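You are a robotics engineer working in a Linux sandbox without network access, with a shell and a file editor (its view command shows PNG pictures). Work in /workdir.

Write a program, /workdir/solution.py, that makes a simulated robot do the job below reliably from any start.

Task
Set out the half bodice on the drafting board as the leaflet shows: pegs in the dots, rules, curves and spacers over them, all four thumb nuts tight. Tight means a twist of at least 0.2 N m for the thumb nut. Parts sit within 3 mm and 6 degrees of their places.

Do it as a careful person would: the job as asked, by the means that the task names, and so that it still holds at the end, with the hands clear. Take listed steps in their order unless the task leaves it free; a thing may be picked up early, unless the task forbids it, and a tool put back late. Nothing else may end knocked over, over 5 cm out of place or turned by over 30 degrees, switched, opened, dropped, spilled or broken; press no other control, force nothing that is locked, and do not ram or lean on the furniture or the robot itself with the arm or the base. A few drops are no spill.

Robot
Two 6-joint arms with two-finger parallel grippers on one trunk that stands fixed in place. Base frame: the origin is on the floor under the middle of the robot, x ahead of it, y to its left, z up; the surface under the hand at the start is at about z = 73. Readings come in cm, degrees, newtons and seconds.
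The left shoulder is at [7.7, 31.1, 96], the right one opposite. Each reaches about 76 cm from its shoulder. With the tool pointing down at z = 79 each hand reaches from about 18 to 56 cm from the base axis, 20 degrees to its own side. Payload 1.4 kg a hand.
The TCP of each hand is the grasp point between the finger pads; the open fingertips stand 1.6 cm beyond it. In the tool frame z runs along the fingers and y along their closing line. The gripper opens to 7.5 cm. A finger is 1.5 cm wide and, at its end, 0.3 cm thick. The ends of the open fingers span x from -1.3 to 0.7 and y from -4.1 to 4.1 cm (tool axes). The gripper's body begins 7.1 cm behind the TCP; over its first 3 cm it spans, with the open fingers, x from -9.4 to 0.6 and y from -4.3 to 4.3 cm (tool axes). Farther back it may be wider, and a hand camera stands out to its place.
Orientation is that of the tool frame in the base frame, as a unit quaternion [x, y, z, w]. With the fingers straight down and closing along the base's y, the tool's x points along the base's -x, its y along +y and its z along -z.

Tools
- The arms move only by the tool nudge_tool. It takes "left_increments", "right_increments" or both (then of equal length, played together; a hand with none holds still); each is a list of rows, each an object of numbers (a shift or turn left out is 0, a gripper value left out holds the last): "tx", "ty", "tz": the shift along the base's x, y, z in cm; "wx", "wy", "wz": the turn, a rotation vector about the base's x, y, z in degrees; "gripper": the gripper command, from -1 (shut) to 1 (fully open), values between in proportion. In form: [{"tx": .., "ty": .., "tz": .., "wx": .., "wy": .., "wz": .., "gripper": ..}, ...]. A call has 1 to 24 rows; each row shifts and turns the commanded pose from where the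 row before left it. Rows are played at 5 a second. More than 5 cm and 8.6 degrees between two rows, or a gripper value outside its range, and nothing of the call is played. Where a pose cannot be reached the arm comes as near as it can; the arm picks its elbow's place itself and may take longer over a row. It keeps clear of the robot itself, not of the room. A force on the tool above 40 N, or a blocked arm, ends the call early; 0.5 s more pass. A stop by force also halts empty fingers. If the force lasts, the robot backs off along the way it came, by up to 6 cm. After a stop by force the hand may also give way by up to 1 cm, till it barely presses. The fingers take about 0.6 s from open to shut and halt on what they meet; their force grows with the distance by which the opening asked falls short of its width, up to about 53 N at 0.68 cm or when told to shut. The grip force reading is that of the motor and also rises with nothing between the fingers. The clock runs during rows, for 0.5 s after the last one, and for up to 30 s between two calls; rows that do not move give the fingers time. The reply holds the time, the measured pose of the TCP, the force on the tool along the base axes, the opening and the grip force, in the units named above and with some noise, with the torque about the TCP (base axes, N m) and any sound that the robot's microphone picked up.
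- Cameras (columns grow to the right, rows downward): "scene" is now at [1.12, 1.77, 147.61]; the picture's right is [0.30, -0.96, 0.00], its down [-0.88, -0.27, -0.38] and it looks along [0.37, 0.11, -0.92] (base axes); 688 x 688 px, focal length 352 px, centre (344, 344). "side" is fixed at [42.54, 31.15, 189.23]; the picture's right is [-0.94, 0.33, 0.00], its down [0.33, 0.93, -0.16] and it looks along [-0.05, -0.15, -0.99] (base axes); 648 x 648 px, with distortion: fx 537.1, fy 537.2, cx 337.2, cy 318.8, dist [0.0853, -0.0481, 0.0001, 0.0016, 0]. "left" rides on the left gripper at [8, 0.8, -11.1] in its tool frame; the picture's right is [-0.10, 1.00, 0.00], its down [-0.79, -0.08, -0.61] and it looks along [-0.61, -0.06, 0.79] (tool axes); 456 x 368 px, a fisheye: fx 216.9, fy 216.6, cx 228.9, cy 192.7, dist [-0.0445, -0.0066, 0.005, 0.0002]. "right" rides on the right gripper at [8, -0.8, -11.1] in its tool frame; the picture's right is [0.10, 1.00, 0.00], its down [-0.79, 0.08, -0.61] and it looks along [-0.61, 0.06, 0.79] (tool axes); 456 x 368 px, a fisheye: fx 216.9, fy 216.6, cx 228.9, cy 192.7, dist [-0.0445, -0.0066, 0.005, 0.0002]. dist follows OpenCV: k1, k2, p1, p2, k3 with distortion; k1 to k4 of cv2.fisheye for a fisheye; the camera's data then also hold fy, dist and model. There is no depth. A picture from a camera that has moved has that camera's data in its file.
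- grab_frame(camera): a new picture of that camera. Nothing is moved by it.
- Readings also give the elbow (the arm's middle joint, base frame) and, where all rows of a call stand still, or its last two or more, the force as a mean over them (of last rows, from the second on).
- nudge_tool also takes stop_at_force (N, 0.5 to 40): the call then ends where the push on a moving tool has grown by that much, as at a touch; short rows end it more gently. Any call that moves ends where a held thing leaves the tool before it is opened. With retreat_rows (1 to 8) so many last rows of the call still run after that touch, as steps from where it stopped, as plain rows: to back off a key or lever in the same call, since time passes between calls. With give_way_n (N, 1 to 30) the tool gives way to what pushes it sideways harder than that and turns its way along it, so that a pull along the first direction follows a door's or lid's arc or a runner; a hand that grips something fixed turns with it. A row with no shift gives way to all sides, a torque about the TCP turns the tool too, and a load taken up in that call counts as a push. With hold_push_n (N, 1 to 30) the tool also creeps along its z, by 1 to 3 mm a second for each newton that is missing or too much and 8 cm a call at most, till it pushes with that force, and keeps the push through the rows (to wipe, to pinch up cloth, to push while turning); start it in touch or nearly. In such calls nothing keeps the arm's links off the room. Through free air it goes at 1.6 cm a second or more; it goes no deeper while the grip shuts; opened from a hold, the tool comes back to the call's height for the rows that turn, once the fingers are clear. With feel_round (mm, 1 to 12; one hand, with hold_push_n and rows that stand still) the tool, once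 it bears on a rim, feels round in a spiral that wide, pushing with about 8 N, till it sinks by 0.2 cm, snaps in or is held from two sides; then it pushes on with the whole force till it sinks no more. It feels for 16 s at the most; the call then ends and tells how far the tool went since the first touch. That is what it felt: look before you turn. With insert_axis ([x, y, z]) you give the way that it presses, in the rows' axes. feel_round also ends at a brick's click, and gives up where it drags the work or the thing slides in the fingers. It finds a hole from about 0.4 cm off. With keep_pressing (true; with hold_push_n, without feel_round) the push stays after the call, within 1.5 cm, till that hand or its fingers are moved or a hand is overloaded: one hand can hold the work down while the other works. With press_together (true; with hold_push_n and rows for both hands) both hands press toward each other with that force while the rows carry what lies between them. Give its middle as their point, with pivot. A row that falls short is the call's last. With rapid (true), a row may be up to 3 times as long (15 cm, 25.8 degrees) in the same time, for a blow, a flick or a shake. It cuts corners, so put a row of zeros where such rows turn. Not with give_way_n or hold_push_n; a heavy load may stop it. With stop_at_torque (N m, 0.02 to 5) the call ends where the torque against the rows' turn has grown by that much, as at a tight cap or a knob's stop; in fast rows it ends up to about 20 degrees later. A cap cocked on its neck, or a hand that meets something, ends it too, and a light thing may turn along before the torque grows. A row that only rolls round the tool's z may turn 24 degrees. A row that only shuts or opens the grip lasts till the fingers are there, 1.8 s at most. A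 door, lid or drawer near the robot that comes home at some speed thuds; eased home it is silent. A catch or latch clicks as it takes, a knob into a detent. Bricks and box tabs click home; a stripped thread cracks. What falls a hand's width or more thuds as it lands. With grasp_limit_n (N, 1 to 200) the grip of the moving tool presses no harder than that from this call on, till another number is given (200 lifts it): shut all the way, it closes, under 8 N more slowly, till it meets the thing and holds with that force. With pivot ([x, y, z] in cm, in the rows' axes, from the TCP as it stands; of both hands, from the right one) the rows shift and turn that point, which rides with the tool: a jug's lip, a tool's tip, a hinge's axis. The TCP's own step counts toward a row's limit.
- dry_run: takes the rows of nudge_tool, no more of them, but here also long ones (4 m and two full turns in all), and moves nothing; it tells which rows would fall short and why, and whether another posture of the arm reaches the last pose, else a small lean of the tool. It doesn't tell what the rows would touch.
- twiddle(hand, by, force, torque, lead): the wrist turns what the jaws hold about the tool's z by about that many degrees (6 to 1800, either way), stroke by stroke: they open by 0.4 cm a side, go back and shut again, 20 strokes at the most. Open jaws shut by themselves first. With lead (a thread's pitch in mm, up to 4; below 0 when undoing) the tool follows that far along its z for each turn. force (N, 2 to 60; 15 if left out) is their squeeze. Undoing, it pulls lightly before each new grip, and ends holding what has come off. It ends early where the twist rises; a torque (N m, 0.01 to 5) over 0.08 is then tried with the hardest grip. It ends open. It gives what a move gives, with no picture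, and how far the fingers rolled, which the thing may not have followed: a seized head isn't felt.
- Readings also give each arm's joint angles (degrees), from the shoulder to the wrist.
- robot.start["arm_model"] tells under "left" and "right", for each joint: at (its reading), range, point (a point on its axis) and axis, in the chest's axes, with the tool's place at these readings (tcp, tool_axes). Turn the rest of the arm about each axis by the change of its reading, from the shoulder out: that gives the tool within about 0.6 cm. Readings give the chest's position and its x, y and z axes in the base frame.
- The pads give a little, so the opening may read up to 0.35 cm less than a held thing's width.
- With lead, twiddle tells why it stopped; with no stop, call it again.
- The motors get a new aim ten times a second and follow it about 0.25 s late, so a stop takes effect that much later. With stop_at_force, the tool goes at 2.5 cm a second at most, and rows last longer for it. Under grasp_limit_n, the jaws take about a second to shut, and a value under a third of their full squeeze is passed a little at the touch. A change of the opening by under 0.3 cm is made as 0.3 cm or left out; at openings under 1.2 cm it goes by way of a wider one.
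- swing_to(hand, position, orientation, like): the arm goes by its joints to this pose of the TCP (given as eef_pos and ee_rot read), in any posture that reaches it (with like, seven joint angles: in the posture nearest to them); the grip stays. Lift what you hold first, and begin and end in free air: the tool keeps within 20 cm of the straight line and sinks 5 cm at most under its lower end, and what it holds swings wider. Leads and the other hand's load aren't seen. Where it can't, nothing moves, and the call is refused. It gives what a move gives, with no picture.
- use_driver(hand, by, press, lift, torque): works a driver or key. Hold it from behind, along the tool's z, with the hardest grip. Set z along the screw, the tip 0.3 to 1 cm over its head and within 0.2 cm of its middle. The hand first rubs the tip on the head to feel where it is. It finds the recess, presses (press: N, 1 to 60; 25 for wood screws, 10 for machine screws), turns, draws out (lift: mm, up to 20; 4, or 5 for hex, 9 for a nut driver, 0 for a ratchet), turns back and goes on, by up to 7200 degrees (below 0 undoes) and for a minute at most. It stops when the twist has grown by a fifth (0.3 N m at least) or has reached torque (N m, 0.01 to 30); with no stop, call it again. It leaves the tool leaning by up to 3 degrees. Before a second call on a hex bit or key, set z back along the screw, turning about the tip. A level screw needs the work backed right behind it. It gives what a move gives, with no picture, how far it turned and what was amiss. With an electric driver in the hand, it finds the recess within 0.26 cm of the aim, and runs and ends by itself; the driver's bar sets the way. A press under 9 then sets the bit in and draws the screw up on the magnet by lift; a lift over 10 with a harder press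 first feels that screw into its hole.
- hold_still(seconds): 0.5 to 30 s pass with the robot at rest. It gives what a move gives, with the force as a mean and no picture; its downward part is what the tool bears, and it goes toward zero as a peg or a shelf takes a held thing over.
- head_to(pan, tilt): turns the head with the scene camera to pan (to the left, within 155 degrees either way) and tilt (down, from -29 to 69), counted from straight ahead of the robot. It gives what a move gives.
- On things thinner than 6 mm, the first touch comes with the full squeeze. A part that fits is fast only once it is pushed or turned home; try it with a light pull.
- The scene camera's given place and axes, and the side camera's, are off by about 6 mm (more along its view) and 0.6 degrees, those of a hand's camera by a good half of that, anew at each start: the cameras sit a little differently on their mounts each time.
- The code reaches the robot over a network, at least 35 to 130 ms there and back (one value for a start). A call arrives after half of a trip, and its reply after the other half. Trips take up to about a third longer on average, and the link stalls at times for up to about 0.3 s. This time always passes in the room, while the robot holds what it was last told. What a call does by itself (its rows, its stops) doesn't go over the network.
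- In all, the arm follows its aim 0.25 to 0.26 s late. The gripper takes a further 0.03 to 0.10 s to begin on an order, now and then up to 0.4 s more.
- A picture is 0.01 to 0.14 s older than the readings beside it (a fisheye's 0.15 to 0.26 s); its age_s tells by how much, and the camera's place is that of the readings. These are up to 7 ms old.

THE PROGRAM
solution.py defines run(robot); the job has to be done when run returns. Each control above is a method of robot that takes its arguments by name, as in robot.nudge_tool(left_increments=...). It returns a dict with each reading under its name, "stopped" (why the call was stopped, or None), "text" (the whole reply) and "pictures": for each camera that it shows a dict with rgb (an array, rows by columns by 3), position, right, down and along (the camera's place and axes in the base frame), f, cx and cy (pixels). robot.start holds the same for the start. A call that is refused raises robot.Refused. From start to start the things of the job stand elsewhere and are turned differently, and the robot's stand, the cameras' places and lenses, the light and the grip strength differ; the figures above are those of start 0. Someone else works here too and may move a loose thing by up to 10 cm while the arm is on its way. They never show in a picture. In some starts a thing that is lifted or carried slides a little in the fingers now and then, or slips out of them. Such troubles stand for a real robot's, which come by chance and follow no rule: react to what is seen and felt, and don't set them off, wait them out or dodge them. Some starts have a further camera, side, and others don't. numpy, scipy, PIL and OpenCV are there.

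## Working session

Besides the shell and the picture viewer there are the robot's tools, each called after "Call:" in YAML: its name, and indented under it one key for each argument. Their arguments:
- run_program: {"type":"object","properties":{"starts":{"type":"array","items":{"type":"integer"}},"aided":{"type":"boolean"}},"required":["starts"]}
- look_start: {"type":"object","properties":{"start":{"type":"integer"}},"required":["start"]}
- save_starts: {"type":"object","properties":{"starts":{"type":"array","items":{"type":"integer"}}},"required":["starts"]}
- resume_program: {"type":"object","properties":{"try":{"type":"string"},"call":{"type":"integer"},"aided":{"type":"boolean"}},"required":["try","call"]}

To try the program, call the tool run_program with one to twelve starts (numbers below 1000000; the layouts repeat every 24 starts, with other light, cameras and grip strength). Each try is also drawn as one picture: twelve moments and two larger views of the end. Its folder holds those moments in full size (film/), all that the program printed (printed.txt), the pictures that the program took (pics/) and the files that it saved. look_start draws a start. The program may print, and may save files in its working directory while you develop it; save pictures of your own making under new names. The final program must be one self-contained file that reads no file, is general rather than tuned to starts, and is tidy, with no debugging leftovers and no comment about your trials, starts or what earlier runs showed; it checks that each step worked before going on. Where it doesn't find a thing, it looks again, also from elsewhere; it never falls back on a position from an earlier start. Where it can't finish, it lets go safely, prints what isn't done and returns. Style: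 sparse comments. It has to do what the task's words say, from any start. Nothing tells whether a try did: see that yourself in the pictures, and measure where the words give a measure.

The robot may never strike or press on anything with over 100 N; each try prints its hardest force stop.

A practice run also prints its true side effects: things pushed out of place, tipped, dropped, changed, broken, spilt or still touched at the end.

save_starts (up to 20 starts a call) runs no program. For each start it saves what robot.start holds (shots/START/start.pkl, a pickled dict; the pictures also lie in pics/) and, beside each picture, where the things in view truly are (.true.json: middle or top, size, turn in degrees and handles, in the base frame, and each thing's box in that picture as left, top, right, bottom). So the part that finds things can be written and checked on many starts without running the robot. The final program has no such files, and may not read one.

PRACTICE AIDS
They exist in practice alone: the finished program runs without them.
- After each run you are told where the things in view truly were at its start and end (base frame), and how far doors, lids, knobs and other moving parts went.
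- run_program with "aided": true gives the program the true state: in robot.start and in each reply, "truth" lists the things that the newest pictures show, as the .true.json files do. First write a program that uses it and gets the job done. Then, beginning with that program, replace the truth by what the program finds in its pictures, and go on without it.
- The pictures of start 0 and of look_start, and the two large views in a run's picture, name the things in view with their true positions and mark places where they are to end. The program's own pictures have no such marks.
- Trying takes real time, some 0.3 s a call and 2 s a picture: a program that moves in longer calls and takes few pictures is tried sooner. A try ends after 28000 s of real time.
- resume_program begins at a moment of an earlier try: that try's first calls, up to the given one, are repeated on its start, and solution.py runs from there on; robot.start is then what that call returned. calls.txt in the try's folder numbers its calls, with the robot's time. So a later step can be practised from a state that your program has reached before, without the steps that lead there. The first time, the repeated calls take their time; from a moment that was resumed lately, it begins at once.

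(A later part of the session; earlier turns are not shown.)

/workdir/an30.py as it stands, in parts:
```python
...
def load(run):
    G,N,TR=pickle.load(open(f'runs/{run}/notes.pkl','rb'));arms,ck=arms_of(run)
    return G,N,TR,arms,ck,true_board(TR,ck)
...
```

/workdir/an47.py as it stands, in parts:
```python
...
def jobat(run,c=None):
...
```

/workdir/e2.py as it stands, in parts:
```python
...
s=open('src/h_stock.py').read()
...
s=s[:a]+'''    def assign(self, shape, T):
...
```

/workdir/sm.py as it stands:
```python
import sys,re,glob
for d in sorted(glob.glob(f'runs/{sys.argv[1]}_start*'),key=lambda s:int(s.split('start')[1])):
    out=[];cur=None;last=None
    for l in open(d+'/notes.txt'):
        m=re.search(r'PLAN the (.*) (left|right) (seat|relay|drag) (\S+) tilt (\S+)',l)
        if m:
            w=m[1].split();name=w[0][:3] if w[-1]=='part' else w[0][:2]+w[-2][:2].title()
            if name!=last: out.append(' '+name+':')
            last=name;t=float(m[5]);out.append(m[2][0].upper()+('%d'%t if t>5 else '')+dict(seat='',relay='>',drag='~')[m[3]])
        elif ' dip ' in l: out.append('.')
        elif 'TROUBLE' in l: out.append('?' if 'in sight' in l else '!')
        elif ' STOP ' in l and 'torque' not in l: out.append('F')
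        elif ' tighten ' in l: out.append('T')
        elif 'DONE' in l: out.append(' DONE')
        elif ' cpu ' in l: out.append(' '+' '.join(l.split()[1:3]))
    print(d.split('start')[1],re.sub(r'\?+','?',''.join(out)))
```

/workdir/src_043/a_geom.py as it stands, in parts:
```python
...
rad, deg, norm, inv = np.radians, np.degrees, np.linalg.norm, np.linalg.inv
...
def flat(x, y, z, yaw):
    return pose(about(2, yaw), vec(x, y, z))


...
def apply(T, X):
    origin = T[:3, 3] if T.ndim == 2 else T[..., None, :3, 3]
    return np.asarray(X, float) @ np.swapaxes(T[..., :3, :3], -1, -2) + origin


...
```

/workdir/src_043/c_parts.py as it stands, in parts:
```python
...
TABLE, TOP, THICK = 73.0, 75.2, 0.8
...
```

Call:
run_program:
  starts: [96,97,98,99,100,101,102,103,104,105,106,107]
  aided: true

```text
start 96: the program ran to its end; ended at 2543 s after 1326 calls; force stops 0; side effects: none; picture: runs/044_start96/film.png
truly, at the start (base frame, cm): drafting board middle [31.7, 17.3, 75.9], turned -93.0 degrees; brass peg middle [52.7, 38.1, 75.8], turned 99.0 degrees; brass peg middle [53.3, 34.2, 75.8], turned 99.0 degrees; brass peg middle [53.9, 30.2, 75.8], turned 99.0 degrees; brass peg middle [54.5, 26.3, 75.8], turned 99.0 degrees; brass peg middle [55.1, 22.3, 75.8], turned 99.0 degrees; blue centre line rule middle [34.4, 45.2, 73.4], turned -3.0 degrees; red armhole line rule middle [27.7, 58.7, 73.4], turned -7.0 degrees; green side seam rule middle [27.6, -11.7, 73.4], turned -6.0 degrees; yellow chest line rule middle [29.1, 51.3, 73.4], turned 178.0 degrees; orange waist line rule middle [42.0, 66.0, 73.4], turned 8.0 degrees; purple neckline curve middle [21.8, -23.1, 73.4], turned -95.0 degrees; teal shoulder rule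 middle [45.5, -26.1, 73.4], turned -92.0 degrees; pink armhole curve middle [34.3, -23.6, 73.4], turned -97.0 degrees; black spacer middle [56.1, 1.0, 73.4], turned 151.0 degrees; black spacer middle [58.7, -17.0, 73.4], turned 103.0 degrees
truly, at the end (base frame, cm): drafting board middle [31.7, 17.3, 75.9], turned -93.0 degrees; brass peg middle [44.3, 29.5, 76.0], turned 13.0 degrees; brass peg middle [43.7, 14.2, 76.0], turned -16.0 degrees; brass peg middle [25.5, 35.4, 76.0], turned 73.0 degrees; brass peg middle [25.0, 25.2, 76.0], turned -48.0 degrees; brass peg middle [24.6, 15.0, 76.0], turned -47.0 degrees; blue centre line rule middle [43.6, 13.0, 75.6], turned -93.0 degrees; red armhole line rule middle [25.0, 25.2, 75.6], turned -93.0 degrees; green side seam rule middle [20.4, 6.3, 75.6], turned -85.0 degrees; yellow chest line rule middle [31.7, 14.8, 76.4], turned 177.0 degrees; orange waist line rule middle [32.0, -3.1, 76.4], turned -2.0 degrees; purple neckline curve middle [40.0, 33.5, 76.4], turned -93.0 degrees; teal shoulder rule middle [30.6, 36.5, 77.2], turned -168.0 degrees; pink armhole curve middle [22.3, 20.3, 77.2], turned -93.0 degrees; black spacer middle [35.9, 37.4, 75.6], turned 179.0 degrees; black spacer middle [25.0, 25.2, 76.4], turned 171.0 degrees
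Trying again for the thumb nut at the under point: the nut is not where it was.

start 97: the program ran to its end; ended at 2244 s after 1176 calls; force stops 1, the hardest at 40 N; side effects: none; picture: runs/044_start97/film.png
truly, at the start (base frame, cm): drafting board middle [37.1, 5.7, 75.9], turned -89.0 degrees; brass peg middle [57.1, 29.6, 75.8], turned 106.0 degrees; brass peg middle [58.2, 25.7, 75.8], turned 106.0 degrees; brass peg middle [59.3, 21.9, 75.8], turned 106.0 degrees; brass peg middle [60.5, 18.1, 75.8], turned 106.0 degrees; brass peg middle [61.6, 14.2, 75.8], turned 106.0 degrees; blue centre line rule middle [43.6, 35.9, 73.4], turned -3.0 degrees; red armhole line rule middle [36.4, 47.8, 73.4], turned 1.0 degrees; green side seam rule middle [32.0, -22.9, 73.4], turned -4.0 degrees; yellow chest line rule middle [43.2, 42.4, 73.4], turned -177.0 degrees; orange waist line rule middle [39.8, 59.7, 73.4], turned -21.0 degrees; purple neckline curve middle [28.4, -33.3, 73.4], turned -90.0 degrees; teal shoulder rule middle [51.4, -26.7, 73.4], turned 84.0 degrees; pink armhole curve middle [47.1, -42.6, 73.4], turned 126.0 degrees; black spacer middle [56.1, -12.1, 73.4], turned -28.0 degrees; black spacer middle [56.2, 3.5, 73.4], turned 136.0 degrees
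truly, at the end (base frame, cm): drafting board middle [37.0, 5.7, 75.9], turned -90.0 degrees; brass peg middle [49.0, 18.5, 76.0], turned 93.0 degrees; brass peg middle [49.1, 3.2, 76.0], turned 87.0 degrees; brass peg middle [29.9, 23.4, 76.0], turned 54.0 degrees; brass peg middle [30.0, 13.3, 76.0], turned 76.0 degrees; brass peg middle [30.1, 3.1, 76.0], turned 62.0 degrees; blue centre line rule middle [49.1, 2.0, 75.6], turned -89.0 degrees; red armhole line rule middle [29.9, 13.3, 75.6], turned -90.0 degrees; green side seam rule middle [26.4, -5.8, 75.6], turned 99.0 degrees; yellow chest line rule middle [37.1, 3.1, 76.4], turned -179.0 degrees; orange waist line rule middle [38.4, -14.5, 76.4], turned 0.0 degrees; purple neckline curve middle [44.5, 22.2, 76.4], turned -90.0 degrees; teal shoulder rule middle [34.9, 24.7, 77.2], turned 15.0 degrees; pink armhole curve middle [27.5, 8.2, 77.2], turned -90.0 degrees; black spacer middle [29.9, 23.5, 76.4], turned 23.0 degrees; black spacer middle [40.1, 26.1, 75.6], turned 157.0 degrees

start 98: the program ran to its end; ended at 2960 s after 1588 calls; force stops 0; side effects: none; picture: runs/044_start98/film.png
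truly, at the start (base frame, cm): drafting board middle [36.7, 18.2, 75.9], turned -93.0 degrees; brass peg middle [57.9, 40.3, 75.8], turned 95.0 degrees; brass peg middle [58.3, 36.3, 75.8], turned 95.0 degrees; brass peg middle [58.6, 32.3, 75.8], turned 95.0 degrees; brass peg middle [59.0, 28.3, 75.8], turned 95.0 degrees; brass peg middle [59.3, 24.4, 75.8], turned 95.0 degrees; blue centre line rule middle [41.5, 45.5, 73.4], turned 0.0 degrees; red armhole line rule middle [33.8, 60.7, 73.4], turned -8.0 degrees; green side seam rule middle [33.5, -10.5, 73.4], turned 7.0 degrees; yellow chest line rule middle [33.9, 50.3, 73.4], turned -180.0 degrees; orange waist line rule middle [39.1, 67.2, 73.4], turned 176.0 degrees; purple neckline curve middle [29.9, -25.5, 73.4], turned -101.0 degrees; teal shoulder rule middle [55.9, -21.9, 73.4], turned 44.0 degrees; pink armhole curve middle [43.4, -22.1, 73.4], turned -94.0 degrees; black spacer middle [58.6, 17.0, 73.4], turned 78.0 degrees; black spacer middle [56.0, 10.4, 73.4], turned 124.0 degrees
truly, at the end (base frame, cm): drafting board middle [36.6, 18.2, 75.9], turned -93.0 degrees; brass peg middle [48.5, 15.1, 76.0], turned 72.0 degrees; brass peg middle [30.5, 36.3, 76.0], turned 12.0 degrees; brass peg middle [49.3, 30.3, 76.0], turned 4.0 degrees; brass peg middle [30.0, 26.1, 76.0], turned -18.0 degrees; brass peg middle [29.6, 15.9, 76.0], turned -48.0 degrees; blue centre line rule middle [48.5, 13.9, 75.6], turned -93.0 degrees; red armhole line rule middle [30.1, 26.0, 75.6], turned -93.0 degrees; green side seam rule middle [25.3, 7.2, 75.6], turned 95.0 degrees; yellow chest line rule middle [36.6, 15.7, 76.4], turned 177.0 degrees; orange waist line rule middle [36.9, -2.2, 76.4], turned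 177.0 degrees; purple neckline curve middle [45.0, 34.3, 76.4], turned -93.0 degrees; teal shoulder rule middle [35.6, 37.3, 77.2], turned 11.0 degrees; pink armhole curve middle [27.2, 21.2, 77.2], turned -93.0 degrees; black spacer middle [30.5, 36.2, 76.4], turned -4.0 degrees; black spacer middle [40.8, 38.3, 75.6], turned 162.0 degrees
Trying again for the thumb nut at the side point: the nut slipped out of the fingers.
Trying again for the thumb nut at the nape point: the nut slipped out of the fingers.
Trying again for the thumb nut at the under point: the nut is not where it was.
Trying again for the thumb nut at the under point: the nut is not where it was.
Trying again for the thumb nut at the under point: the fingers came down on something beside the nut.

start 99: the program ran to its end; ended at 2481 s after 1218 calls; force stops 0; side effects: none; picture: runs/044_start99/film.png
truly, at the start (base frame, cm): drafting board middle [32.6, 13.0, 75.9], turned -91.0 degrees; brass peg middle [54.7, 31.9, 75.8], turned 84.0 degrees; brass peg middle [54.3, 27.9, 75.8], turned 84.0 degrees; brass peg middle [53.9, 23.9, 75.8], turned 84.0 degrees; brass peg middle [53.5, 19.9, 75.8], turned 84.0 degrees; brass peg middle [53.1, 16.0, 75.8], turned 84.0 degrees; blue centre line rule middle [39.0, 41.9, 73.4], turned 0.0 degrees; red armhole line rule middle [31.5, 50.9, 73.4], turned 1.0 degrees; green side seam rule middle [38.7, -13.9, 73.4], turned -1.0 degrees; yellow chest line rule middle [35.0, 46.1, 73.4], turned 180.0 degrees; orange waist line rule middle [41.2, 59.6, 73.4], turned -178.0 degrees; purple neckline curve middle [22.1, -26.0, 73.4], turned -90.0 degrees; teal shoulder rule middle [38.1, -24.3, 73.4], turned 24.0 degrees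; pink armhole curve middle [42.3, -40.2, 73.4], turned 169.0 degrees; black spacer middle [52.9, 47.1, 73.4], turned 124.0 degrees; black spacer middle [51.9, -4.9, 73.4], turned 53.0 degrees
truly, at the end (base frame, cm): drafting board middle [32.6, 13.0, 75.9], turned -91.0 degrees; brass peg middle [25.7, 20.7, 76.0], turned -68.0 degrees; brass peg middle [25.9, 30.9, 76.0], turned 44.0 degrees; brass peg middle [44.6, 10.3, 76.0], turned 133.0 degrees; brass peg middle [44.9, 25.5, 76.0], turned 74.0 degrees; brass peg middle [25.6, 10.6, 76.0], turned 162.0 degrees; blue centre line rule middle [44.6, 9.1, 75.6], turned -91.0 degrees; red armhole line rule middle [25.8, 20.7, 75.6], turned -91.0 degrees; green side seam rule middle [21.5, 1.7, 75.6], turned 97.0 degrees; yellow chest line rule middle [32.6, 10.4, 76.4], turned 179.0 degrees; orange waist line rule middle [33.4, -7.3, 76.4], turned 179.0 degrees; purple neckline curve middle [40.6, 29.5, 76.4], turned -91.0 degrees; teal shoulder rule middle [30.9, 32.0, 77.2], turned 13.0 degrees; pink armhole curve middle [23.1, 15.7, 77.2], turned -92.0 degrees; black spacer middle [36.0, 33.3, 75.6], turned -1.0 degrees; black spacer middle [25.7, 20.8, 76.4], turned 92.0 degrees
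Trying again for the teal part: the teal slipped out of the fingers.
Trying again for the thumb nut at the under point: the nut is not where it was.
Trying again for the thumb nut at the under point: the nut is not where it was.

start 100: the program ran to its end; ended at 2314 s after 1218 calls; force stops 0; side effects: none; picture: runs/044_start100/film.png
truly, at the start (base frame, cm): drafting board middle [37.3, 11.6, 75.9], turned -88.0 degrees; brass peg middle [57.7, 35.5, 75.8], turned 90.0 degrees; brass peg middle [57.6, 31.5, 75.8], turned 90.0 degrees; brass peg middle [57.6, 23.5, 75.8], turned 90.0 degrees; brass peg middle [57.6, 19.5, 75.8], turned 90.0 degrees; blue centre line rule middle [39.3, 40.8, 73.4], turned 1.0 degrees; red armhole line rule middle [32.4, 53.5, 73.4], turned -3.0 degrees; green side seam rule middle [32.0, -18.3, 73.4], turned 0.0 degrees; yellow chest line rule middle [46.0, 47.0, 73.4], turned -180.0 degrees; orange waist line rule middle [47.9, 60.0, 73.4], turned 175.0 degrees; purple neckline curve middle [29.1, -30.0, 73.4], turned -75.0 degrees; teal shoulder rule middle [59.7, -26.8, 73.4], turned -47.0 degrees; pink armhole curve middle [41.4, -31.1, 73.4], turned -89.0 degrees; black spacer middle [59.1, -1.4, 73.4], turned 41.0 degrees; black spacer middle [57.9, 10.4, 73.4], turned 124.0 degrees; black spacer middle [58.9, 4.3, 73.4], turned 143.0 degrees
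truly, at the end (base frame, cm): drafting board middle [37.2, 11.6, 75.9], turned -88.0 degrees; brass peg middle [29.5, 29.0, 76.0], turned 47.0 degrees; brass peg middle [49.4, 9.5, 76.0], turned 73.0 degrees; brass peg middle [30.3, 8.8, 76.0], turned 52.0 degrees; blue centre line rule middle [49.4, 8.3, 75.6], turned -88.0 degrees; red armhole line rule middle [30.0, 18.9, 75.6], turned -88.0 degrees; green side seam rule middle [26.9, -0.4, 75.6], turned 100.0 degrees; yellow chest line rule middle [37.4, 9.0, 76.4], turned -178.0 degrees; orange waist line rule middle [39.2, -8.7, 76.4], turned -178.0 degrees; purple neckline curve middle [44.2, 28.4, 76.4], turned -88.0 degrees; teal shoulder rule middle [34.5, 30.5, 77.2], turned 16.0 degrees; pink armhole curve middle [27.6, 13.8, 77.2], turned -88.0 degrees; black spacer middle [30.0, 19.0, 76.4], turned 73.0 degrees; black spacer middle [39.7, 32.0, 75.6], turned 146.0 degrees; black spacer middle [29.6, 29.1, 76.4], turned -145.0 degrees; thumb nut middle [25.3, 8.5, 78.3], turned 82.0 degrees

start 101: the program ran to its end; ended at 2454 s after 1278 calls; force stops 1, the hardest at 40 N; side effects: none; picture: runs/044_start101/film.png
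truly, at the start (base frame, cm): drafting board middle [33.5, 17.0, 75.9], turned -90.0 degrees; brass peg middle [56.0, 33.8, 75.8], turned 91.0 degrees; brass peg middle [56.0, 29.8, 75.8], turned 91.0 degrees; brass peg middle [56.1, 25.8, 75.8], turned 91.0 degrees; brass peg middle [56.1, 21.8, 75.8], turned 91.0 degrees; brass peg middle [56.2, 17.8, 75.8], turned 91.0 degrees; blue centre line rule middle [39.7, 46.0, 73.4], turned 0.0 degrees; red armhole line rule middle [33.0, 56.9, 73.4], turned 1.0 degrees; green side seam rule middle [29.8, -11.9, 73.4], turned -6.0 degrees; yellow chest line rule middle [41.5, 51.7, 73.4], turned -179.0 degrees; orange waist line rule middle [32.5, 67.1, 73.4], turned 151.0 degrees; purple neckline curve middle [22.3, -21.9, 73.4], turned -84.0 degrees; teal shoulder rule middle [47.2, -16.9, 73.4], turned 69.0 degrees; pink armhole curve middle [37.9, -27.2, 73.4], turned -87.0 degrees; black spacer middle [53.6, 1.5, 73.4], turned 74.0 degrees; black spacer middle [53.2, 6.8, 73.4], turned 4.0 degrees
truly, at the end (base frame, cm): drafting board middle [33.5, 17.0, 75.9], turned -90.0 degrees; brass peg middle [45.5, 29.7, 76.0], turned -176.0 degrees; brass peg middle [45.5, 14.5, 76.0], turned -45.0 degrees; brass peg middle [26.5, 34.8, 76.0], turned 45.0 degrees; brass peg middle [26.5, 24.6, 76.0], turned -46.0 degrees; brass peg middle [26.5, 14.5, 76.0], turned -45.0 degrees; blue centre line rule middle [45.5, 13.2, 75.6], turned -90.0 degrees; red armhole line rule middle [26.5, 24.7, 75.6], turned -90.0 degrees; green side seam rule middle [22.7, 5.6, 75.6], turned -82.0 degrees; yellow chest line rule middle [33.5, 14.5, 76.4], turned 180.0 degrees; orange waist line rule middle [34.7, -3.3, 76.4], turned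 180.0 degrees; purple neckline curve middle [41.1, 33.5, 76.4], turned -91.0 degrees; teal shoulder rule middle [31.5, 36.0, 77.2], turned 14.0 degrees; pink armhole curve middle [24.0, 19.6, 77.2], turned -90.0 degrees; black spacer middle [26.5, 34.7, 76.4], turned 44.0 degrees; black spacer middle [36.7, 37.4, 75.6], turned 45.0 degrees

start 102: the program ran to its end; ended at 2410 s after 1292 calls; force stops 0; side effects: none; picture: runs/044_start102/film.png
truly, at the start (base frame, cm): drafting board middle [37.7, 13.1, 75.9], turned -90.0 degrees; brass peg middle [58.2, 33.6, 75.8], turned 85.0 degrees; brass peg middle [57.9, 29.6, 75.8], turned 85.0 degrees; brass peg middle [57.6, 25.6, 75.8], turned 85.0 degrees; brass peg middle [57.3, 21.6, 75.8], turned 85.0 degrees; brass peg middle [57.0, 17.6, 75.8], turned 85.0 degrees; blue centre line rule middle [46.0, 40.5, 73.4], turned 1.0 degrees; red armhole line rule middle [45.8, 51.3, 73.4], turned -4.0 degrees; green side seam rule middle [33.9, -17.4, 73.4], turned 6.0 degrees; yellow chest line rule middle [34.7, 46.1, 73.4], turned -179.0 degrees; orange waist line rule middle [39.1, 59.4, 73.4], turned -15.0 degrees; purple neckline curve middle [29.3, -31.0, 73.4], turned -165.0 degrees; teal shoulder rule middle [53.9, -19.9, 73.4], turned -110.0 degrees; pink armhole curve middle [43.4, -38.2, 73.4], turned 113.0 degrees; black spacer middle [63.1, 8.4, 73.4], turned -83.0 degrees; black spacer middle [55.8, 12.3, 73.4], turned -14.0 degrees
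truly, at the end (base frame, cm): drafting board middle [37.7, 13.1, 75.9], turned -90.0 degrees; brass peg middle [30.8, 20.8, 76.0], turned 45.0 degrees; brass peg middle [49.8, 10.5, 76.0], turned 60.0 degrees; brass peg middle [49.9, 25.8, 76.0], turned 75.0 degrees; brass peg middle [30.8, 31.0, 76.0], turned 135.0 degrees; brass peg middle [30.7, 10.6, 76.0], turned 75.0 degrees; blue centre line rule middle [49.8, 9.3, 75.6], turned -90.0 degrees; red armhole line rule middle [30.8, 20.7, 75.6], turned -90.0 degrees; green side seam rule middle [26.8, 1.7, 75.6], turned 98.0 degrees; yellow chest line rule middle [37.8, 10.5, 76.4], turned 179.0 degrees; orange waist line rule middle [38.9, -7.1, 76.4], turned 0.0 degrees; purple neckline curve middle [45.4, 29.6, 76.4], turned -91.0 degrees; teal shoulder rule middle [35.8, 32.3, 77.2], turned -166.0 degrees; pink armhole curve middle [28.2, 15.8, 77.2], turned -90.0 degrees; black spacer middle [30.8, 20.7, 76.4], turned -147.0 degrees; black spacer middle [41.1, 33.5, 75.6], turned 14.0 degrees
Trying again for the thumb nut at the nape point: the nut slipped out of the fingers.
Trying again for the thumb nut at the nape point: the nut slipped out of the fingers.

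start 103: the program ran to its end; ended at 2446 s after 1221 calls; force stops 0; side effects: none; picture: runs/044_start103/film.png
truly, at the start (base frame, cm): drafting board middle [33.7, 22.0, 75.9], turned -91.0 degrees; brass peg middle [55.2, 43.5, 75.8], turned 91.0 degrees; brass peg middle [55.3, 39.5, 75.8], turned 91.0 degrees; brass peg middle [55.4, 35.5, 75.8], turned 91.0 degrees; brass peg middle [55.5, 31.5, 75.8], turned 91.0 degrees; brass peg middle [55.6, 27.5, 75.8], turned 91.0 degrees; blue centre line rule middle [50.4, 49.7, 73.4], turned 0.0 degrees; red armhole line rule middle [40.3, 62.3, 73.4], turned 7.0 degrees; green side seam rule middle [29.3, -5.8, 73.4], turned -2.0 degrees; yellow chest line rule middle [34.8, 55.6, 73.4], turned 179.0 degrees; orange waist line rule middle [43.0, 72.0, 73.4], turned -21.0 degrees; purple neckline curve middle [25.2, -15.0, 73.4], turned -81.0 degrees; teal shoulder rule middle [48.2, -20.2, 73.4], turned -156.0 degrees; pink armhole curve middle [64.1, -21.1, 73.4], turned 172.0 degrees; black spacer middle [52.6, 17.9, 73.4], turned -78.0 degrees; black spacer middle [53.0, 1.6, 73.4], turned -167.0 degrees
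truly, at the end (base frame, cm): drafting board middle [33.6, 22.0, 75.9], turned -91.0 degrees; brass peg middle [26.7, 19.5, 76.0], turned 164.0 degrees; brass peg middle [26.8, 29.7, 76.0], turned -166.0 degrees; brass peg middle [26.9, 39.8, 76.0], turned -136.0 degrees; brass peg middle [45.7, 19.3, 76.0], turned 78.0 degrees; brass peg middle [45.9, 34.5, 76.0], turned 141.0 degrees; blue centre line rule middle [45.7, 18.1, 75.6], turned -91.0 degrees; red armhole line rule middle [26.8, 29.6, 75.6], turned -91.0 degrees; green side seam rule middle [22.7, 10.6, 75.6], turned -83.0 degrees; yellow chest line rule middle [33.7, 19.4, 76.4], turned 179.0 degrees; orange waist line rule middle [34.6, 1.7, 76.4], turned 179.0 degrees; purple neckline curve middle [41.5, 38.4, 76.4], turned -91.0 degrees; teal shoulder rule middle [31.9, 41.1, 77.2], turned -167.0 degrees; pink armhole curve middle [24.2, 24.7, 77.2], turned -91.0 degrees; black spacer middle [37.0, 42.3, 75.6], turned 19.0 degrees; black spacer middle [26.7, 29.7, 76.4], turned 154.0 degrees
Trying again for the orange part: nothing for the orange part is in sight and in reach.
Trying again for the thumb nut at the nape point: the hand could not swing round the nut.

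start 104: the program ran to its end; ended at 2307 s after 1165 calls; force stops 0; side effects: none; picture: runs/044_start104/film.png
truly, at the start (base frame, cm): drafting board middle [31.6, 17.4, 75.9], turned -91.0 degrees; brass peg middle [53.1, 38.7, 75.8], turned 102.0 degrees; brass peg middle [53.9, 34.8, 75.8], turned 102.0 degrees; brass peg middle [54.7, 30.8, 75.8], turned 102.0 degrees; brass peg middle [55.5, 26.9, 75.8], turned 102.0 degrees; brass peg middle [56.4, 23.0, 75.8], turned 102.0 degrees; blue centre line rule middle [35.2, 45.7, 73.4], turned 0.0 degrees; red armhole line rule middle [35.7, 67.2, 73.4], turned 179.0 degrees; green side seam rule middle [26.1, -11.5, 73.4], turned -5.0 degrees; yellow chest line rule middle [46.3, 52.7, 73.4], turned 168.0 degrees; orange waist line rule middle [32.7, 61.4, 73.4], turned 180.0 degrees; purple neckline curve middle [26.5, -29.8, 73.4], turned -33.0 degrees; teal shoulder rule middle [43.5, -18.7, 73.4], turned -67.0 degrees; pink armhole curve middle [48.4, -33.6, 73.4], turned -178.0 degrees; black spacer middle [53.5, 5.4, 73.4], turned 72.0 degrees; black spacer middle [53.5, 12.7, 73.4], turned -51.0 degrees
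truly, at the end (base frame, cm): drafting board middle [31.5, 17.4, 75.9], turned -91.0 degrees; brass peg middle [43.9, 29.8, 76.0], turned 15.0 degrees; brass peg middle [43.6, 14.6, 76.0], turned -17.0 degrees; brass peg middle [25.0, 35.3, 76.0], turned 73.0 degrees; brass peg middle [24.7, 25.1, 76.0], turned -15.0 degrees; brass peg middle [24.5, 15.0, 76.0], turned 14.0 degrees; blue centre line rule middle [43.5, 13.4, 75.6], turned -91.0 degrees; red armhole line rule middle [24.7, 25.1, 75.6], turned 89.0 degrees; green side seam rule middle [20.5, 6.3, 75.6], turned -83.0 degrees; yellow chest line rule middle [31.6, 14.9, 76.4], turned 179.0 degrees; orange waist line rule middle [32.3, -2.9, 76.4], turned 179.0 degrees; purple neckline curve middle [39.6, 33.8, 76.4], turned -92.0 degrees; teal shoulder rule middle [30.0, 36.5, 77.2], turned 13.0 degrees; pink armhole curve middle [22.1, 20.2, 77.2], turned -91.0 degrees; black spacer middle [24.9, 35.2, 76.4], turned 12.0 degrees; black spacer middle [35.1, 37.7, 75.6], turned -163.0 degrees

start 105: the program ran to its end; ended at 2194 s after 1101 calls; force stops 0; side effects: none; picture: runs/044_start105/film.png
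truly, at the start (base frame, cm): drafting board middle [36.8, 12.4, 75.9], turned -89.0 degrees; brass peg middle [58.4, 35.5, 75.8], turned 89.0 degrees; brass peg middle [58.3, 31.5, 75.8], turned 89.0 degrees; brass peg middle [58.3, 27.5, 75.8], turned 89.0 degrees; brass peg middle [58.2, 23.5, 75.8], turned 89.0 degrees; brass peg middle [58.1, 19.5, 75.8], turned 89.0 degrees; blue centre line rule middle [41.5, 40.5, 73.4], turned 0.0 degrees; red armhole line rule middle [36.7, 53.3, 73.4], turned 1.0 degrees; green side seam rule middle [31.3, -17.6, 73.4], turned 4.0 degrees; yellow chest line rule middle [47.6, 46.7, 73.4], turned -180.0 degrees; orange waist line rule middle [39.2, 61.8, 73.4], turned -175.0 degrees; purple neckline curve middle [29.8, -28.8, 73.4], turned -94.0 degrees; teal shoulder rule middle [58.5, -33.7, 73.4], turned -61.0 degrees; pink armhole curve middle [44.5, -37.2, 73.4], turned 118.0 degrees; black spacer middle [56.3, 14.0, 73.4], turned 26.0 degrees; black spacer middle [56.8, -10.5, 73.4], turned 151.0 degrees
truly, at the end (base frame, cm): drafting board middle [36.8, 12.4, 75.9], turned -89.0 degrees; brass peg middle [29.8, 19.9, 76.0], turned 16.0 degrees; brass peg middle [29.8, 9.8, 76.0], turned 17.0 degrees; brass peg middle [29.6, 30.1, 76.0], turned 15.0 degrees; brass peg middle [48.9, 9.9, 76.0], turned 59.0 degrees; brass peg middle [48.7, 25.2, 76.0], turned 76.0 degrees; blue centre line rule middle [48.9, 8.7, 75.6], turned -89.0 degrees; red armhole line rule middle [29.7, 19.9, 75.6], turned -90.0 degrees; green side seam rule middle [26.1, 0.7, 75.6], turned 99.0 degrees; yellow chest line rule middle [36.9, 9.9, 76.4], turned -179.0 degrees; orange waist line rule middle [38.2, -7.9, 76.4], turned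 -179.0 degrees; purple neckline curve middle [44.3, 28.9, 76.4], turned -90.0 degrees; teal shoulder rule middle [34.6, 31.4, 77.2], turned 14.0 degrees; pink armhole curve middle [27.3, 14.9, 77.2], turned -90.0 degrees; black spacer middle [39.9, 32.7, 75.6], turned 36.0 degrees; black spacer middle [29.7, 19.9, 76.4], turned -169.0 degrees

start 106: the program ran to its end; ended at 2478 s after 1275 calls; force stops 0; side effects: none; picture: runs/044_start106/film.png
truly, at the start (base frame, cm): drafting board middle [33.1, 12.1, 75.9], turned -93.0 degrees; brass peg middle [56.1, 33.4, 75.8], turned 86.0 degrees; brass peg middle [55.9, 29.4, 75.8], turned 86.0 degrees; brass peg middle [55.6, 25.5, 75.8], turned 86.0 degrees; brass peg middle [55.3, 21.5, 75.8], turned 86.0 degrees; brass peg middle [55.0, 17.5, 75.8], turned 86.0 degrees; blue centre line rule middle [39.8, 40.7, 73.4], turned 1.0 degrees; red armhole line rule middle [27.8, 50.9, 73.4], turned 0.0 degrees; green side seam rule middle [29.8, -18.0, 73.4], turned 1.0 degrees; yellow chest line rule middle [39.7, 46.1, 73.4], turned 180.0 degrees; orange waist line rule middle [44.8, 58.9, 73.4], turned 14.0 degrees; purple neckline curve middle [25.1, -27.4, 73.4], turned -78.0 degrees; teal shoulder rule middle [47.5, -25.4, 73.4], turned 96.0 degrees; pink armhole curve middle [37.4, -27.4, 73.4], turned -90.0 degrees; black spacer middle [56.4, 1.6, 73.4], turned -19.0 degrees; black spacer middle [58.6, 12.6, 73.4], turned 7.0 degrees
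truly, at the end (base frame, cm): drafting board middle [33.0, 12.1, 75.9], turned -93.0 degrees; brass peg middle [45.7, 24.2, 76.0], turned -18.0 degrees; brass peg middle [44.9, 8.9, 76.0], turned 41.0 degrees; brass peg middle [27.0, 30.3, 76.0], turned -18.0 degrees; brass peg middle [26.5, 20.1, 76.0], turned -50.0 degrees; brass peg middle [25.9, 10.0, 76.0], turned -77.0 degrees; blue centre line rule middle [44.9, 7.7, 75.6], turned -93.0 degrees; red armhole line rule middle [26.5, 20.2, 75.6], turned -93.0 degrees; green side seam rule middle [21.6, 1.2, 75.6], turned 95.0 degrees; yellow chest line rule middle [33.0, 9.5, 76.4], turned 177.0 degrees; orange waist line rule middle [33.1, -8.2, 76.4], turned -3.0 degrees; purple neckline curve middle [41.5, 28.2, 76.4], turned -94.0 degrees; teal shoulder rule middle [32.1, 31.2, 77.2], turned -169.0 degrees; pink armhole curve middle [23.6, 15.1, 77.2], turned -93.0 degrees; black spacer middle [27.0, 30.2, 76.4], turned -79.0 degrees; black spacer middle [26.4, 20.2, 76.4], turned -38.0 degrees

start 107: the program ran to its end; ended at 2289 s after 1191 calls; force stops 0; side effects: none; picture: runs/044_start107/film.png
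truly, at the start (base frame, cm): drafting board middle [36.2, 20.6, 75.9], turned -89.0 degrees; brass peg middle [58.5, 34.4, 75.8], turned 81.0 degrees; brass peg middle [57.8, 30.4, 75.8], turned 81.0 degrees; brass peg middle [57.2, 26.5, 75.8], turned 81.0 degrees; brass peg middle [56.6, 22.5, 75.8], turned 81.0 degrees; brass peg middle [56.0, 18.6, 75.8], turned 81.0 degrees; blue centre line rule middle [39.7, 50.3, 73.4], turned -2.0 degrees; red armhole line rule middle [32.3, 63.4, 73.4], turned 2.0 degrees; green side seam rule middle [34.8, -7.3, 73.4], turned 1.0 degrees; yellow chest line rule middle [40.0, 56.1, 73.4], turned -180.0 degrees; orange waist line rule middle [37.4, 70.1, 73.4], turned -6.0 degrees; purple neckline curve middle [28.5, -16.7, 73.4], turned -101.0 degrees; teal shoulder rule middle [53.9, -28.7, 73.4], turned 29.0 degrees; pink armhole curve middle [42.1, -17.5, 73.4], turned -90.0 degrees; black spacer middle [58.2, 3.3, 73.4], turned 88.0 degrees; black spacer middle [56.2, 9.8, 73.4], turned 56.0 degrees
truly, at the end (base frame, cm): drafting board middle [36.1, 20.5, 75.9], turned -89.0 degrees; brass peg middle [29.2, 17.9, 76.0], turned 39.0 degrees; brass peg middle [29.0, 28.1, 76.0], turned -168.0 degrees; brass peg middle [28.9, 38.2, 76.0], turned -144.0 degrees; brass peg middle [48.3, 18.2, 76.0], turned 80.0 degrees; brass peg middle [48.0, 33.4, 76.0], turned -161.0 degrees; blue centre line rule middle [48.2, 17.0, 75.6], turned -89.0 degrees; red armhole line rule middle [29.0, 28.0, 75.6], turned -89.0 degrees; green side seam rule middle [25.4, 8.9, 75.6], turned 99.0 degrees; yellow chest line rule middle [36.2, 18.0, 76.4], turned -179.0 degrees; orange waist line rule middle [37.6, 0.2, 76.4], turned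 1.0 degrees; purple neckline curve middle [43.6, 37.2, 76.4], turned -89.0 degrees; teal shoulder rule middle [33.9, 39.6, 77.2], turned 15.0 degrees; pink armhole curve middle [26.6, 22.9, 77.2], turned -90.0 degrees; black spacer middle [28.8, 38.3, 76.4], turned 74.0 degrees; black spacer middle [39.1, 41.0, 75.6], turned 96.0 degrees
Trying again for the spacer at the shoulder point: the spacer is not where it was.
Trying again for the spacer at the shoulder point: the board is not where it was.
```

```bash
cd /workdir; python3 sm.py 044; grep -hE "TROUBLE|EXC" runs/044_start*/notes.txt | cut -d' ' -f5- | sort | uniq -c | sort -rn; grep -h " cpu " runs/044_start*/notes.txt
```

```text
96  peNe:L. peCh:L. peSh:L. peMi:L. peAr:L. gre:L10. red:L. blu:L. spNa:L35. spSh:R10>L. spMi:R28. ora:L10. yel:L. pur:R>L.. pin:R20. tea:R>L. thWa:R.T thSi:L....T thNa:R28>L.T thUn:R54>!R54>L..T DONE t2543 w3921
97  peNe:L20. peCh:L28. peSh:L28. peMi:L35.F peAr:L35. gre:R. red:L. blu:L20. spNa:L28. spSh:R35. spMi:R35. ora:L20. yel:L. pur:R>L10. pin:R. tea:R>L. thWa:R.T thSi:R28>R.T thNa:R28>L.T thUn:R28>L..T DONE t2244 w3350
98  peNe:L. peCh:L20. peSh:L. peMi:L. peAr:L. gre:RR. red:L. blu:L. spNa:L20. spSh:L. spMi:L28. ora:L10.. yel:L.. pur:L28... pin:R20. tea:R20>L. thWa:R35>R10..T thSi:R42>F!R35>L...T thNa:R35>LF!L.T thUn:R54>!R54>!R54>!R54>L..T DONE t2960 w3981
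99  peNe:L10. peCh:L10. peSh:L. peMi:L. peAr:L. gre:R10. red:L. blu:L. spNa:L. spSh:L20. spMi:R28. ora:L10. yel:L. pur:R>L. pin:R10. tea:R>F!R>L. thWa:R.T thSi:R.T thNa:L.T thUn:R48>!R48>!R48>L..T DONE t2480 w3805
100  peNe:L20. peCh:L20. peSh:L20. peMi:L20. peAr:L20. gre:R. red:L. blu:L10. spNa:L28. spSh:L35. spMi:R35. ora:L20.. yel:L. pur:R>L. pin:R10. tea:R35>L. thWa:R10.T thSi:R35>R.T thNa:R42>L.T thUn:R48>L.T DONE t2314 w3469
101  peNe:L. peCh:L. peSh:L.F peMi:L. peAr:L. gre:L10. red:L. blu:L. spNa:L20. spSh:L28. spMi:R35. ora:L. yel:L.. pur:R>L. pin:R20. tea:R>L. thWa:L10.T thSi:R28>R.T thNa:R35>L.T thUn:R42>L.T DONE t2454 w3506
102  peNe:L20. peCh:L20. peSh:L20. peMi:L20. peAr:L20... gre:R. red:L10. blu:L10. spNa:L20. spSh:L28. spMi:L42. ora:L10. yel:L. pur:R>L. pin:R10. tea:R10>L. thWa:R28>R10.T thSi:R42>R.T thNa:R48>F!R54>LF!L.T thUn:R48>L.T DONE t2409 w3265
103  peNe:L. peCh:L35. peSh:L. peMi:L. peAr:L. gre:L. red:L10. blu:L10. spNa:L10. spSh:L. spMi:L28. ora:L35~L>?L>L. yel:L. pur:R>L. pin:R35. tea:R>L. thWa:R10.TT thSi:R.T thNa:L.!T thUn:R42>L.T DONE t2445 w3930
104  peNe:L. peCh:L. peSh:L. peMi:L. peAr:L42. gre:L. red:LL20. blu:L. spNa:L. spSh:L28. spMi:L. ora:L. yel:L. pur:R>L. pin:R20. tea:R>L. thWa:R.T thSi:R.T thNa:R42>L.T thUn:R48>L.T DONE t2307 w3716
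105  peNe:L28. peCh:L35. peSh:L35. peMi:L42. peAr:L42. gre:R. red:L. blu:L10. spNa:L20. spSh:L28. spMi:R28. ora:L10. yel:L10. pur:R>L. pin:R10. tea:R20>L. thWa:R10.T thSi:R..T thNa:R20>L.T thUn:R35>L.T DONE t2193 w3097
106  peNe:L. peCh:L........ peSh:L. peMi:L. peAr:L. gre:R. red:L. blu:L. spNa:L20. spSh:L35. spMi:L42>L. ora:L10. yel:L. pur:R>L. pin:R10. tea:R>L. thWa:R.T thSi:R.T thNa:R20>L.T thUn:R28>L..T DONE t2478 w3703
107  peNe:L. peCh:L20. peSh:L. peMi:L. peAr:L20. gre:R. red:L. blu:L. spNa:L20. spSh:L28!L35!L. spMi:R48. ora:L10. yel:L. pur:L10. pin:R20. tea:R10>L. thWa:R10.TT thSi:R.T thNa:R28>L.T thUn:R28>L..T DONE t2288 w3365
      5 the nut is not where it was
      4 the nut slipped out of the fingers
      1 the teal slipped out of the fingers
      1 the spacer is not where it was
      1 the hand could not swing round the nut
      1 the fingers came down on something beside the nut
      1 the board is not where it was
      1 nothing for the orange part is in sight and in reach
c1218 t2314 w3469 cpu 40.92 MB 254.92
c1278 t2454 w3506 cpu 39.62 MB 248.13
c1292 t2409 w3265 cpu 46.37 MB 244.77
c1221 t2445 w3930 cpu 46.69 MB 236.11
c1165 t2307 w3716 cpu 36.44 MB 259.41
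c1101 t2193 w3097 cpu 37.63 MB 239.15
c1275 t2478 w3703 cpu 40.52 MB 259.46
c1191 t2288 w3365 cpu 47.13 MB 263.20
c1326 t2543 w3921 cpu 43.33 MB 258.13
c1176 t2244 w3350 cpu 36.84 MB 233.15
c1588 t2960 w3981 cpu 58.50 MB 232.77
c1218 t2480 w3805 cpu 40.46 MB 232.19
```

```bash
cd /workdir && ls runs/044_start96 runs/044_start96/film; cat > an66.py <<'E'
# final placement errors from the last truth
from an47 import *
for run in sorted((os.path.basename(r) for r in glob.glob(f'runs/{sys.argv[1]}_*')),key=lambda s:int(s.split('start')[1])):
    G,N,TR=pickle.load(open(f'runs/{run}/notes.pkl','rb'));L=TR[max(TR)];j,_=jobat(run,max(pickle.load(open(f'runs/{run}/cks.pkl','rb'))))
    b=[t for t in L if 'board' in t['name']][0];pegs=np.array([t['centre'] for t in L if 'peg' in t['name']])
    B=flat(*b['centre'][:2],TOP,rad(b['yaw']));s=''
    for t in L:
        if t is b: continue
        s+=' %s(%.1f %.1f %.1f t%d)'%(t['name'].split()[-1][:3] if t['name'].split()[0] in('brass','black','thumb') else t['name'][:3],*apply(inv(B),t['centre']),t['tilt']) if run.endswith(sys.argv[2]) else ''
    print(run,'tilts',max(min(t['tilt'],180-t['tilt']) for t in L),'z',sorted((t['name'][:3],t['centre'][2]) for t in L if 'peg' not in t['name'] and t is not b) ==0 or ' '.join('%s%.1f'%(t['name'][:1],t['centre'][2]-TOP) for t in L if t is not b),s)
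E
python3 an66.py 044 96 | cut -c1-700
```

```text
runs/044_start96:
calls.txt
cks.pkl
film
film.png
notes.pkl
notes.txt
pics
printed.txt
solution.py

runs/044_start96/film:
00_0s.png
01_67s.png
02_162s.png
03_260s.png
04_381s.png
05_726s.png
06_895s.png
07_1229s.png
08_1515s.png
09_1865s.png
10_2454s.png
11_2543s.png
044_start96 tilts 0 z b0.8 b0.8 b0.8 b0.8 b0.8 b0.4 r0.4 g0.4 y1.2 o1.2 p1.2 t2.0 p2.0 b0.4 b1.2  peg(-12.8 11.9 0.8 t0) peg(2.5 12.1 0.8 t0) peg(-17.8 -7.1 0.8 t0) peg(-7.5 -7.1 0.8 t0) peg(2.7 -7.0 0.8 t0) blu(3.7 12.1 0.4 t0) red(-7.5 -7.1 0.4 t0) gre(11.6 -10.7 0.4 t0) yel(2.5 0.1 1.2 t0) ora(20.4 1.4 1.2 t0) pur(-16.6 7.4 1.2 t0) tea(-19.1 -2.1 2.0 t0) pin(-2.5 -9.5 2.0 t0) spa(-20.3 3.1 0.4 t0) spa(-7.5 -7.1 1.2 t0)
044_start97 tilts 0 z b0.8 b0.8 b0.8 b0.8 b0.8 b0.4 r0.4 g0.4 y1.2 o1.2 p1.2 t2.0 p2.0 b1.2 b0.4 
044_start98 tilts 0 z b0.8 b0.8 b0.8 b0.8 b0.8 b0.4 r0.4 g0.4 y1.2 o1.2 p1.2 t2.0 p2.0 b1.2 b0.4 
044_start99 tilts 0 z b0.8 b0.8 b0.8 b0.8 b0.8 b0.4 r0.4 g0.4 y1.2 o1.2 p1.2 t2.0 p2.0 b0.4 b1.2 
044_start100 tilts 0 z b0.8 b0.8 b0.8 b0.8 b0.8 b0.4 r0.4 g0.4 y1.2 o1.2 p1.2 t2.0 p2.0 b1.2 b0.4 
044_start101 tilts 0 z b0.8 b0.8 b0.8 b0.8 b0.8 b0.4 r0.4 g0.4 y1.2 o1.2 p1.2 t2.0 p2.0 b1.2 b0.4 
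044_start102 tilts 1 z b0.8 b0.8 b0.8 b0.8 b0.8 b0.4 r0.4 g0.4 y1.2 o1.2 p1.2 t2.0 p2.0 b1.2 b0.4 
044_start103 tilts 0 z b0.8 b0.8 b0.8 b0.8 b0.8 b0.4 r0.4 g0.4 y1.2 o1.2 p1.2 t2.0 p2.0 b0.4 b1.2 
044_start104 tilts 0 z b0.8 b0.8 b0.8 b0.8 b0.8 b0.4 r0.4 g0.4 y1.2 o1.2 p1.2 t2.0 p2.0 b1.2 b0.4 
044_start105 tilts 0 z b0.8 b0.8 b0.8 b0.8 b0.8 b0.4 r0.4 g0.4 y1.2 o1.2 p1.2 t2.0 p2.0 b0.4 b1.2 
044_start106 tilts 0 z b0.8 b0.8 b0.8 b0.8 b0.8 b0.4 r0.4 g0.4 y1.2 o1.2 p1.2 t2.0 p2.0 b1.2 b1.2 
044_start107 tilts 0 z b0.8 b0.8 b0.8 b0.8 b0.8 b0.4 r0.4 g0.4 y1.2 o1.2 p1.2 t2.0 p2.0 b1.2 b0.4 
```

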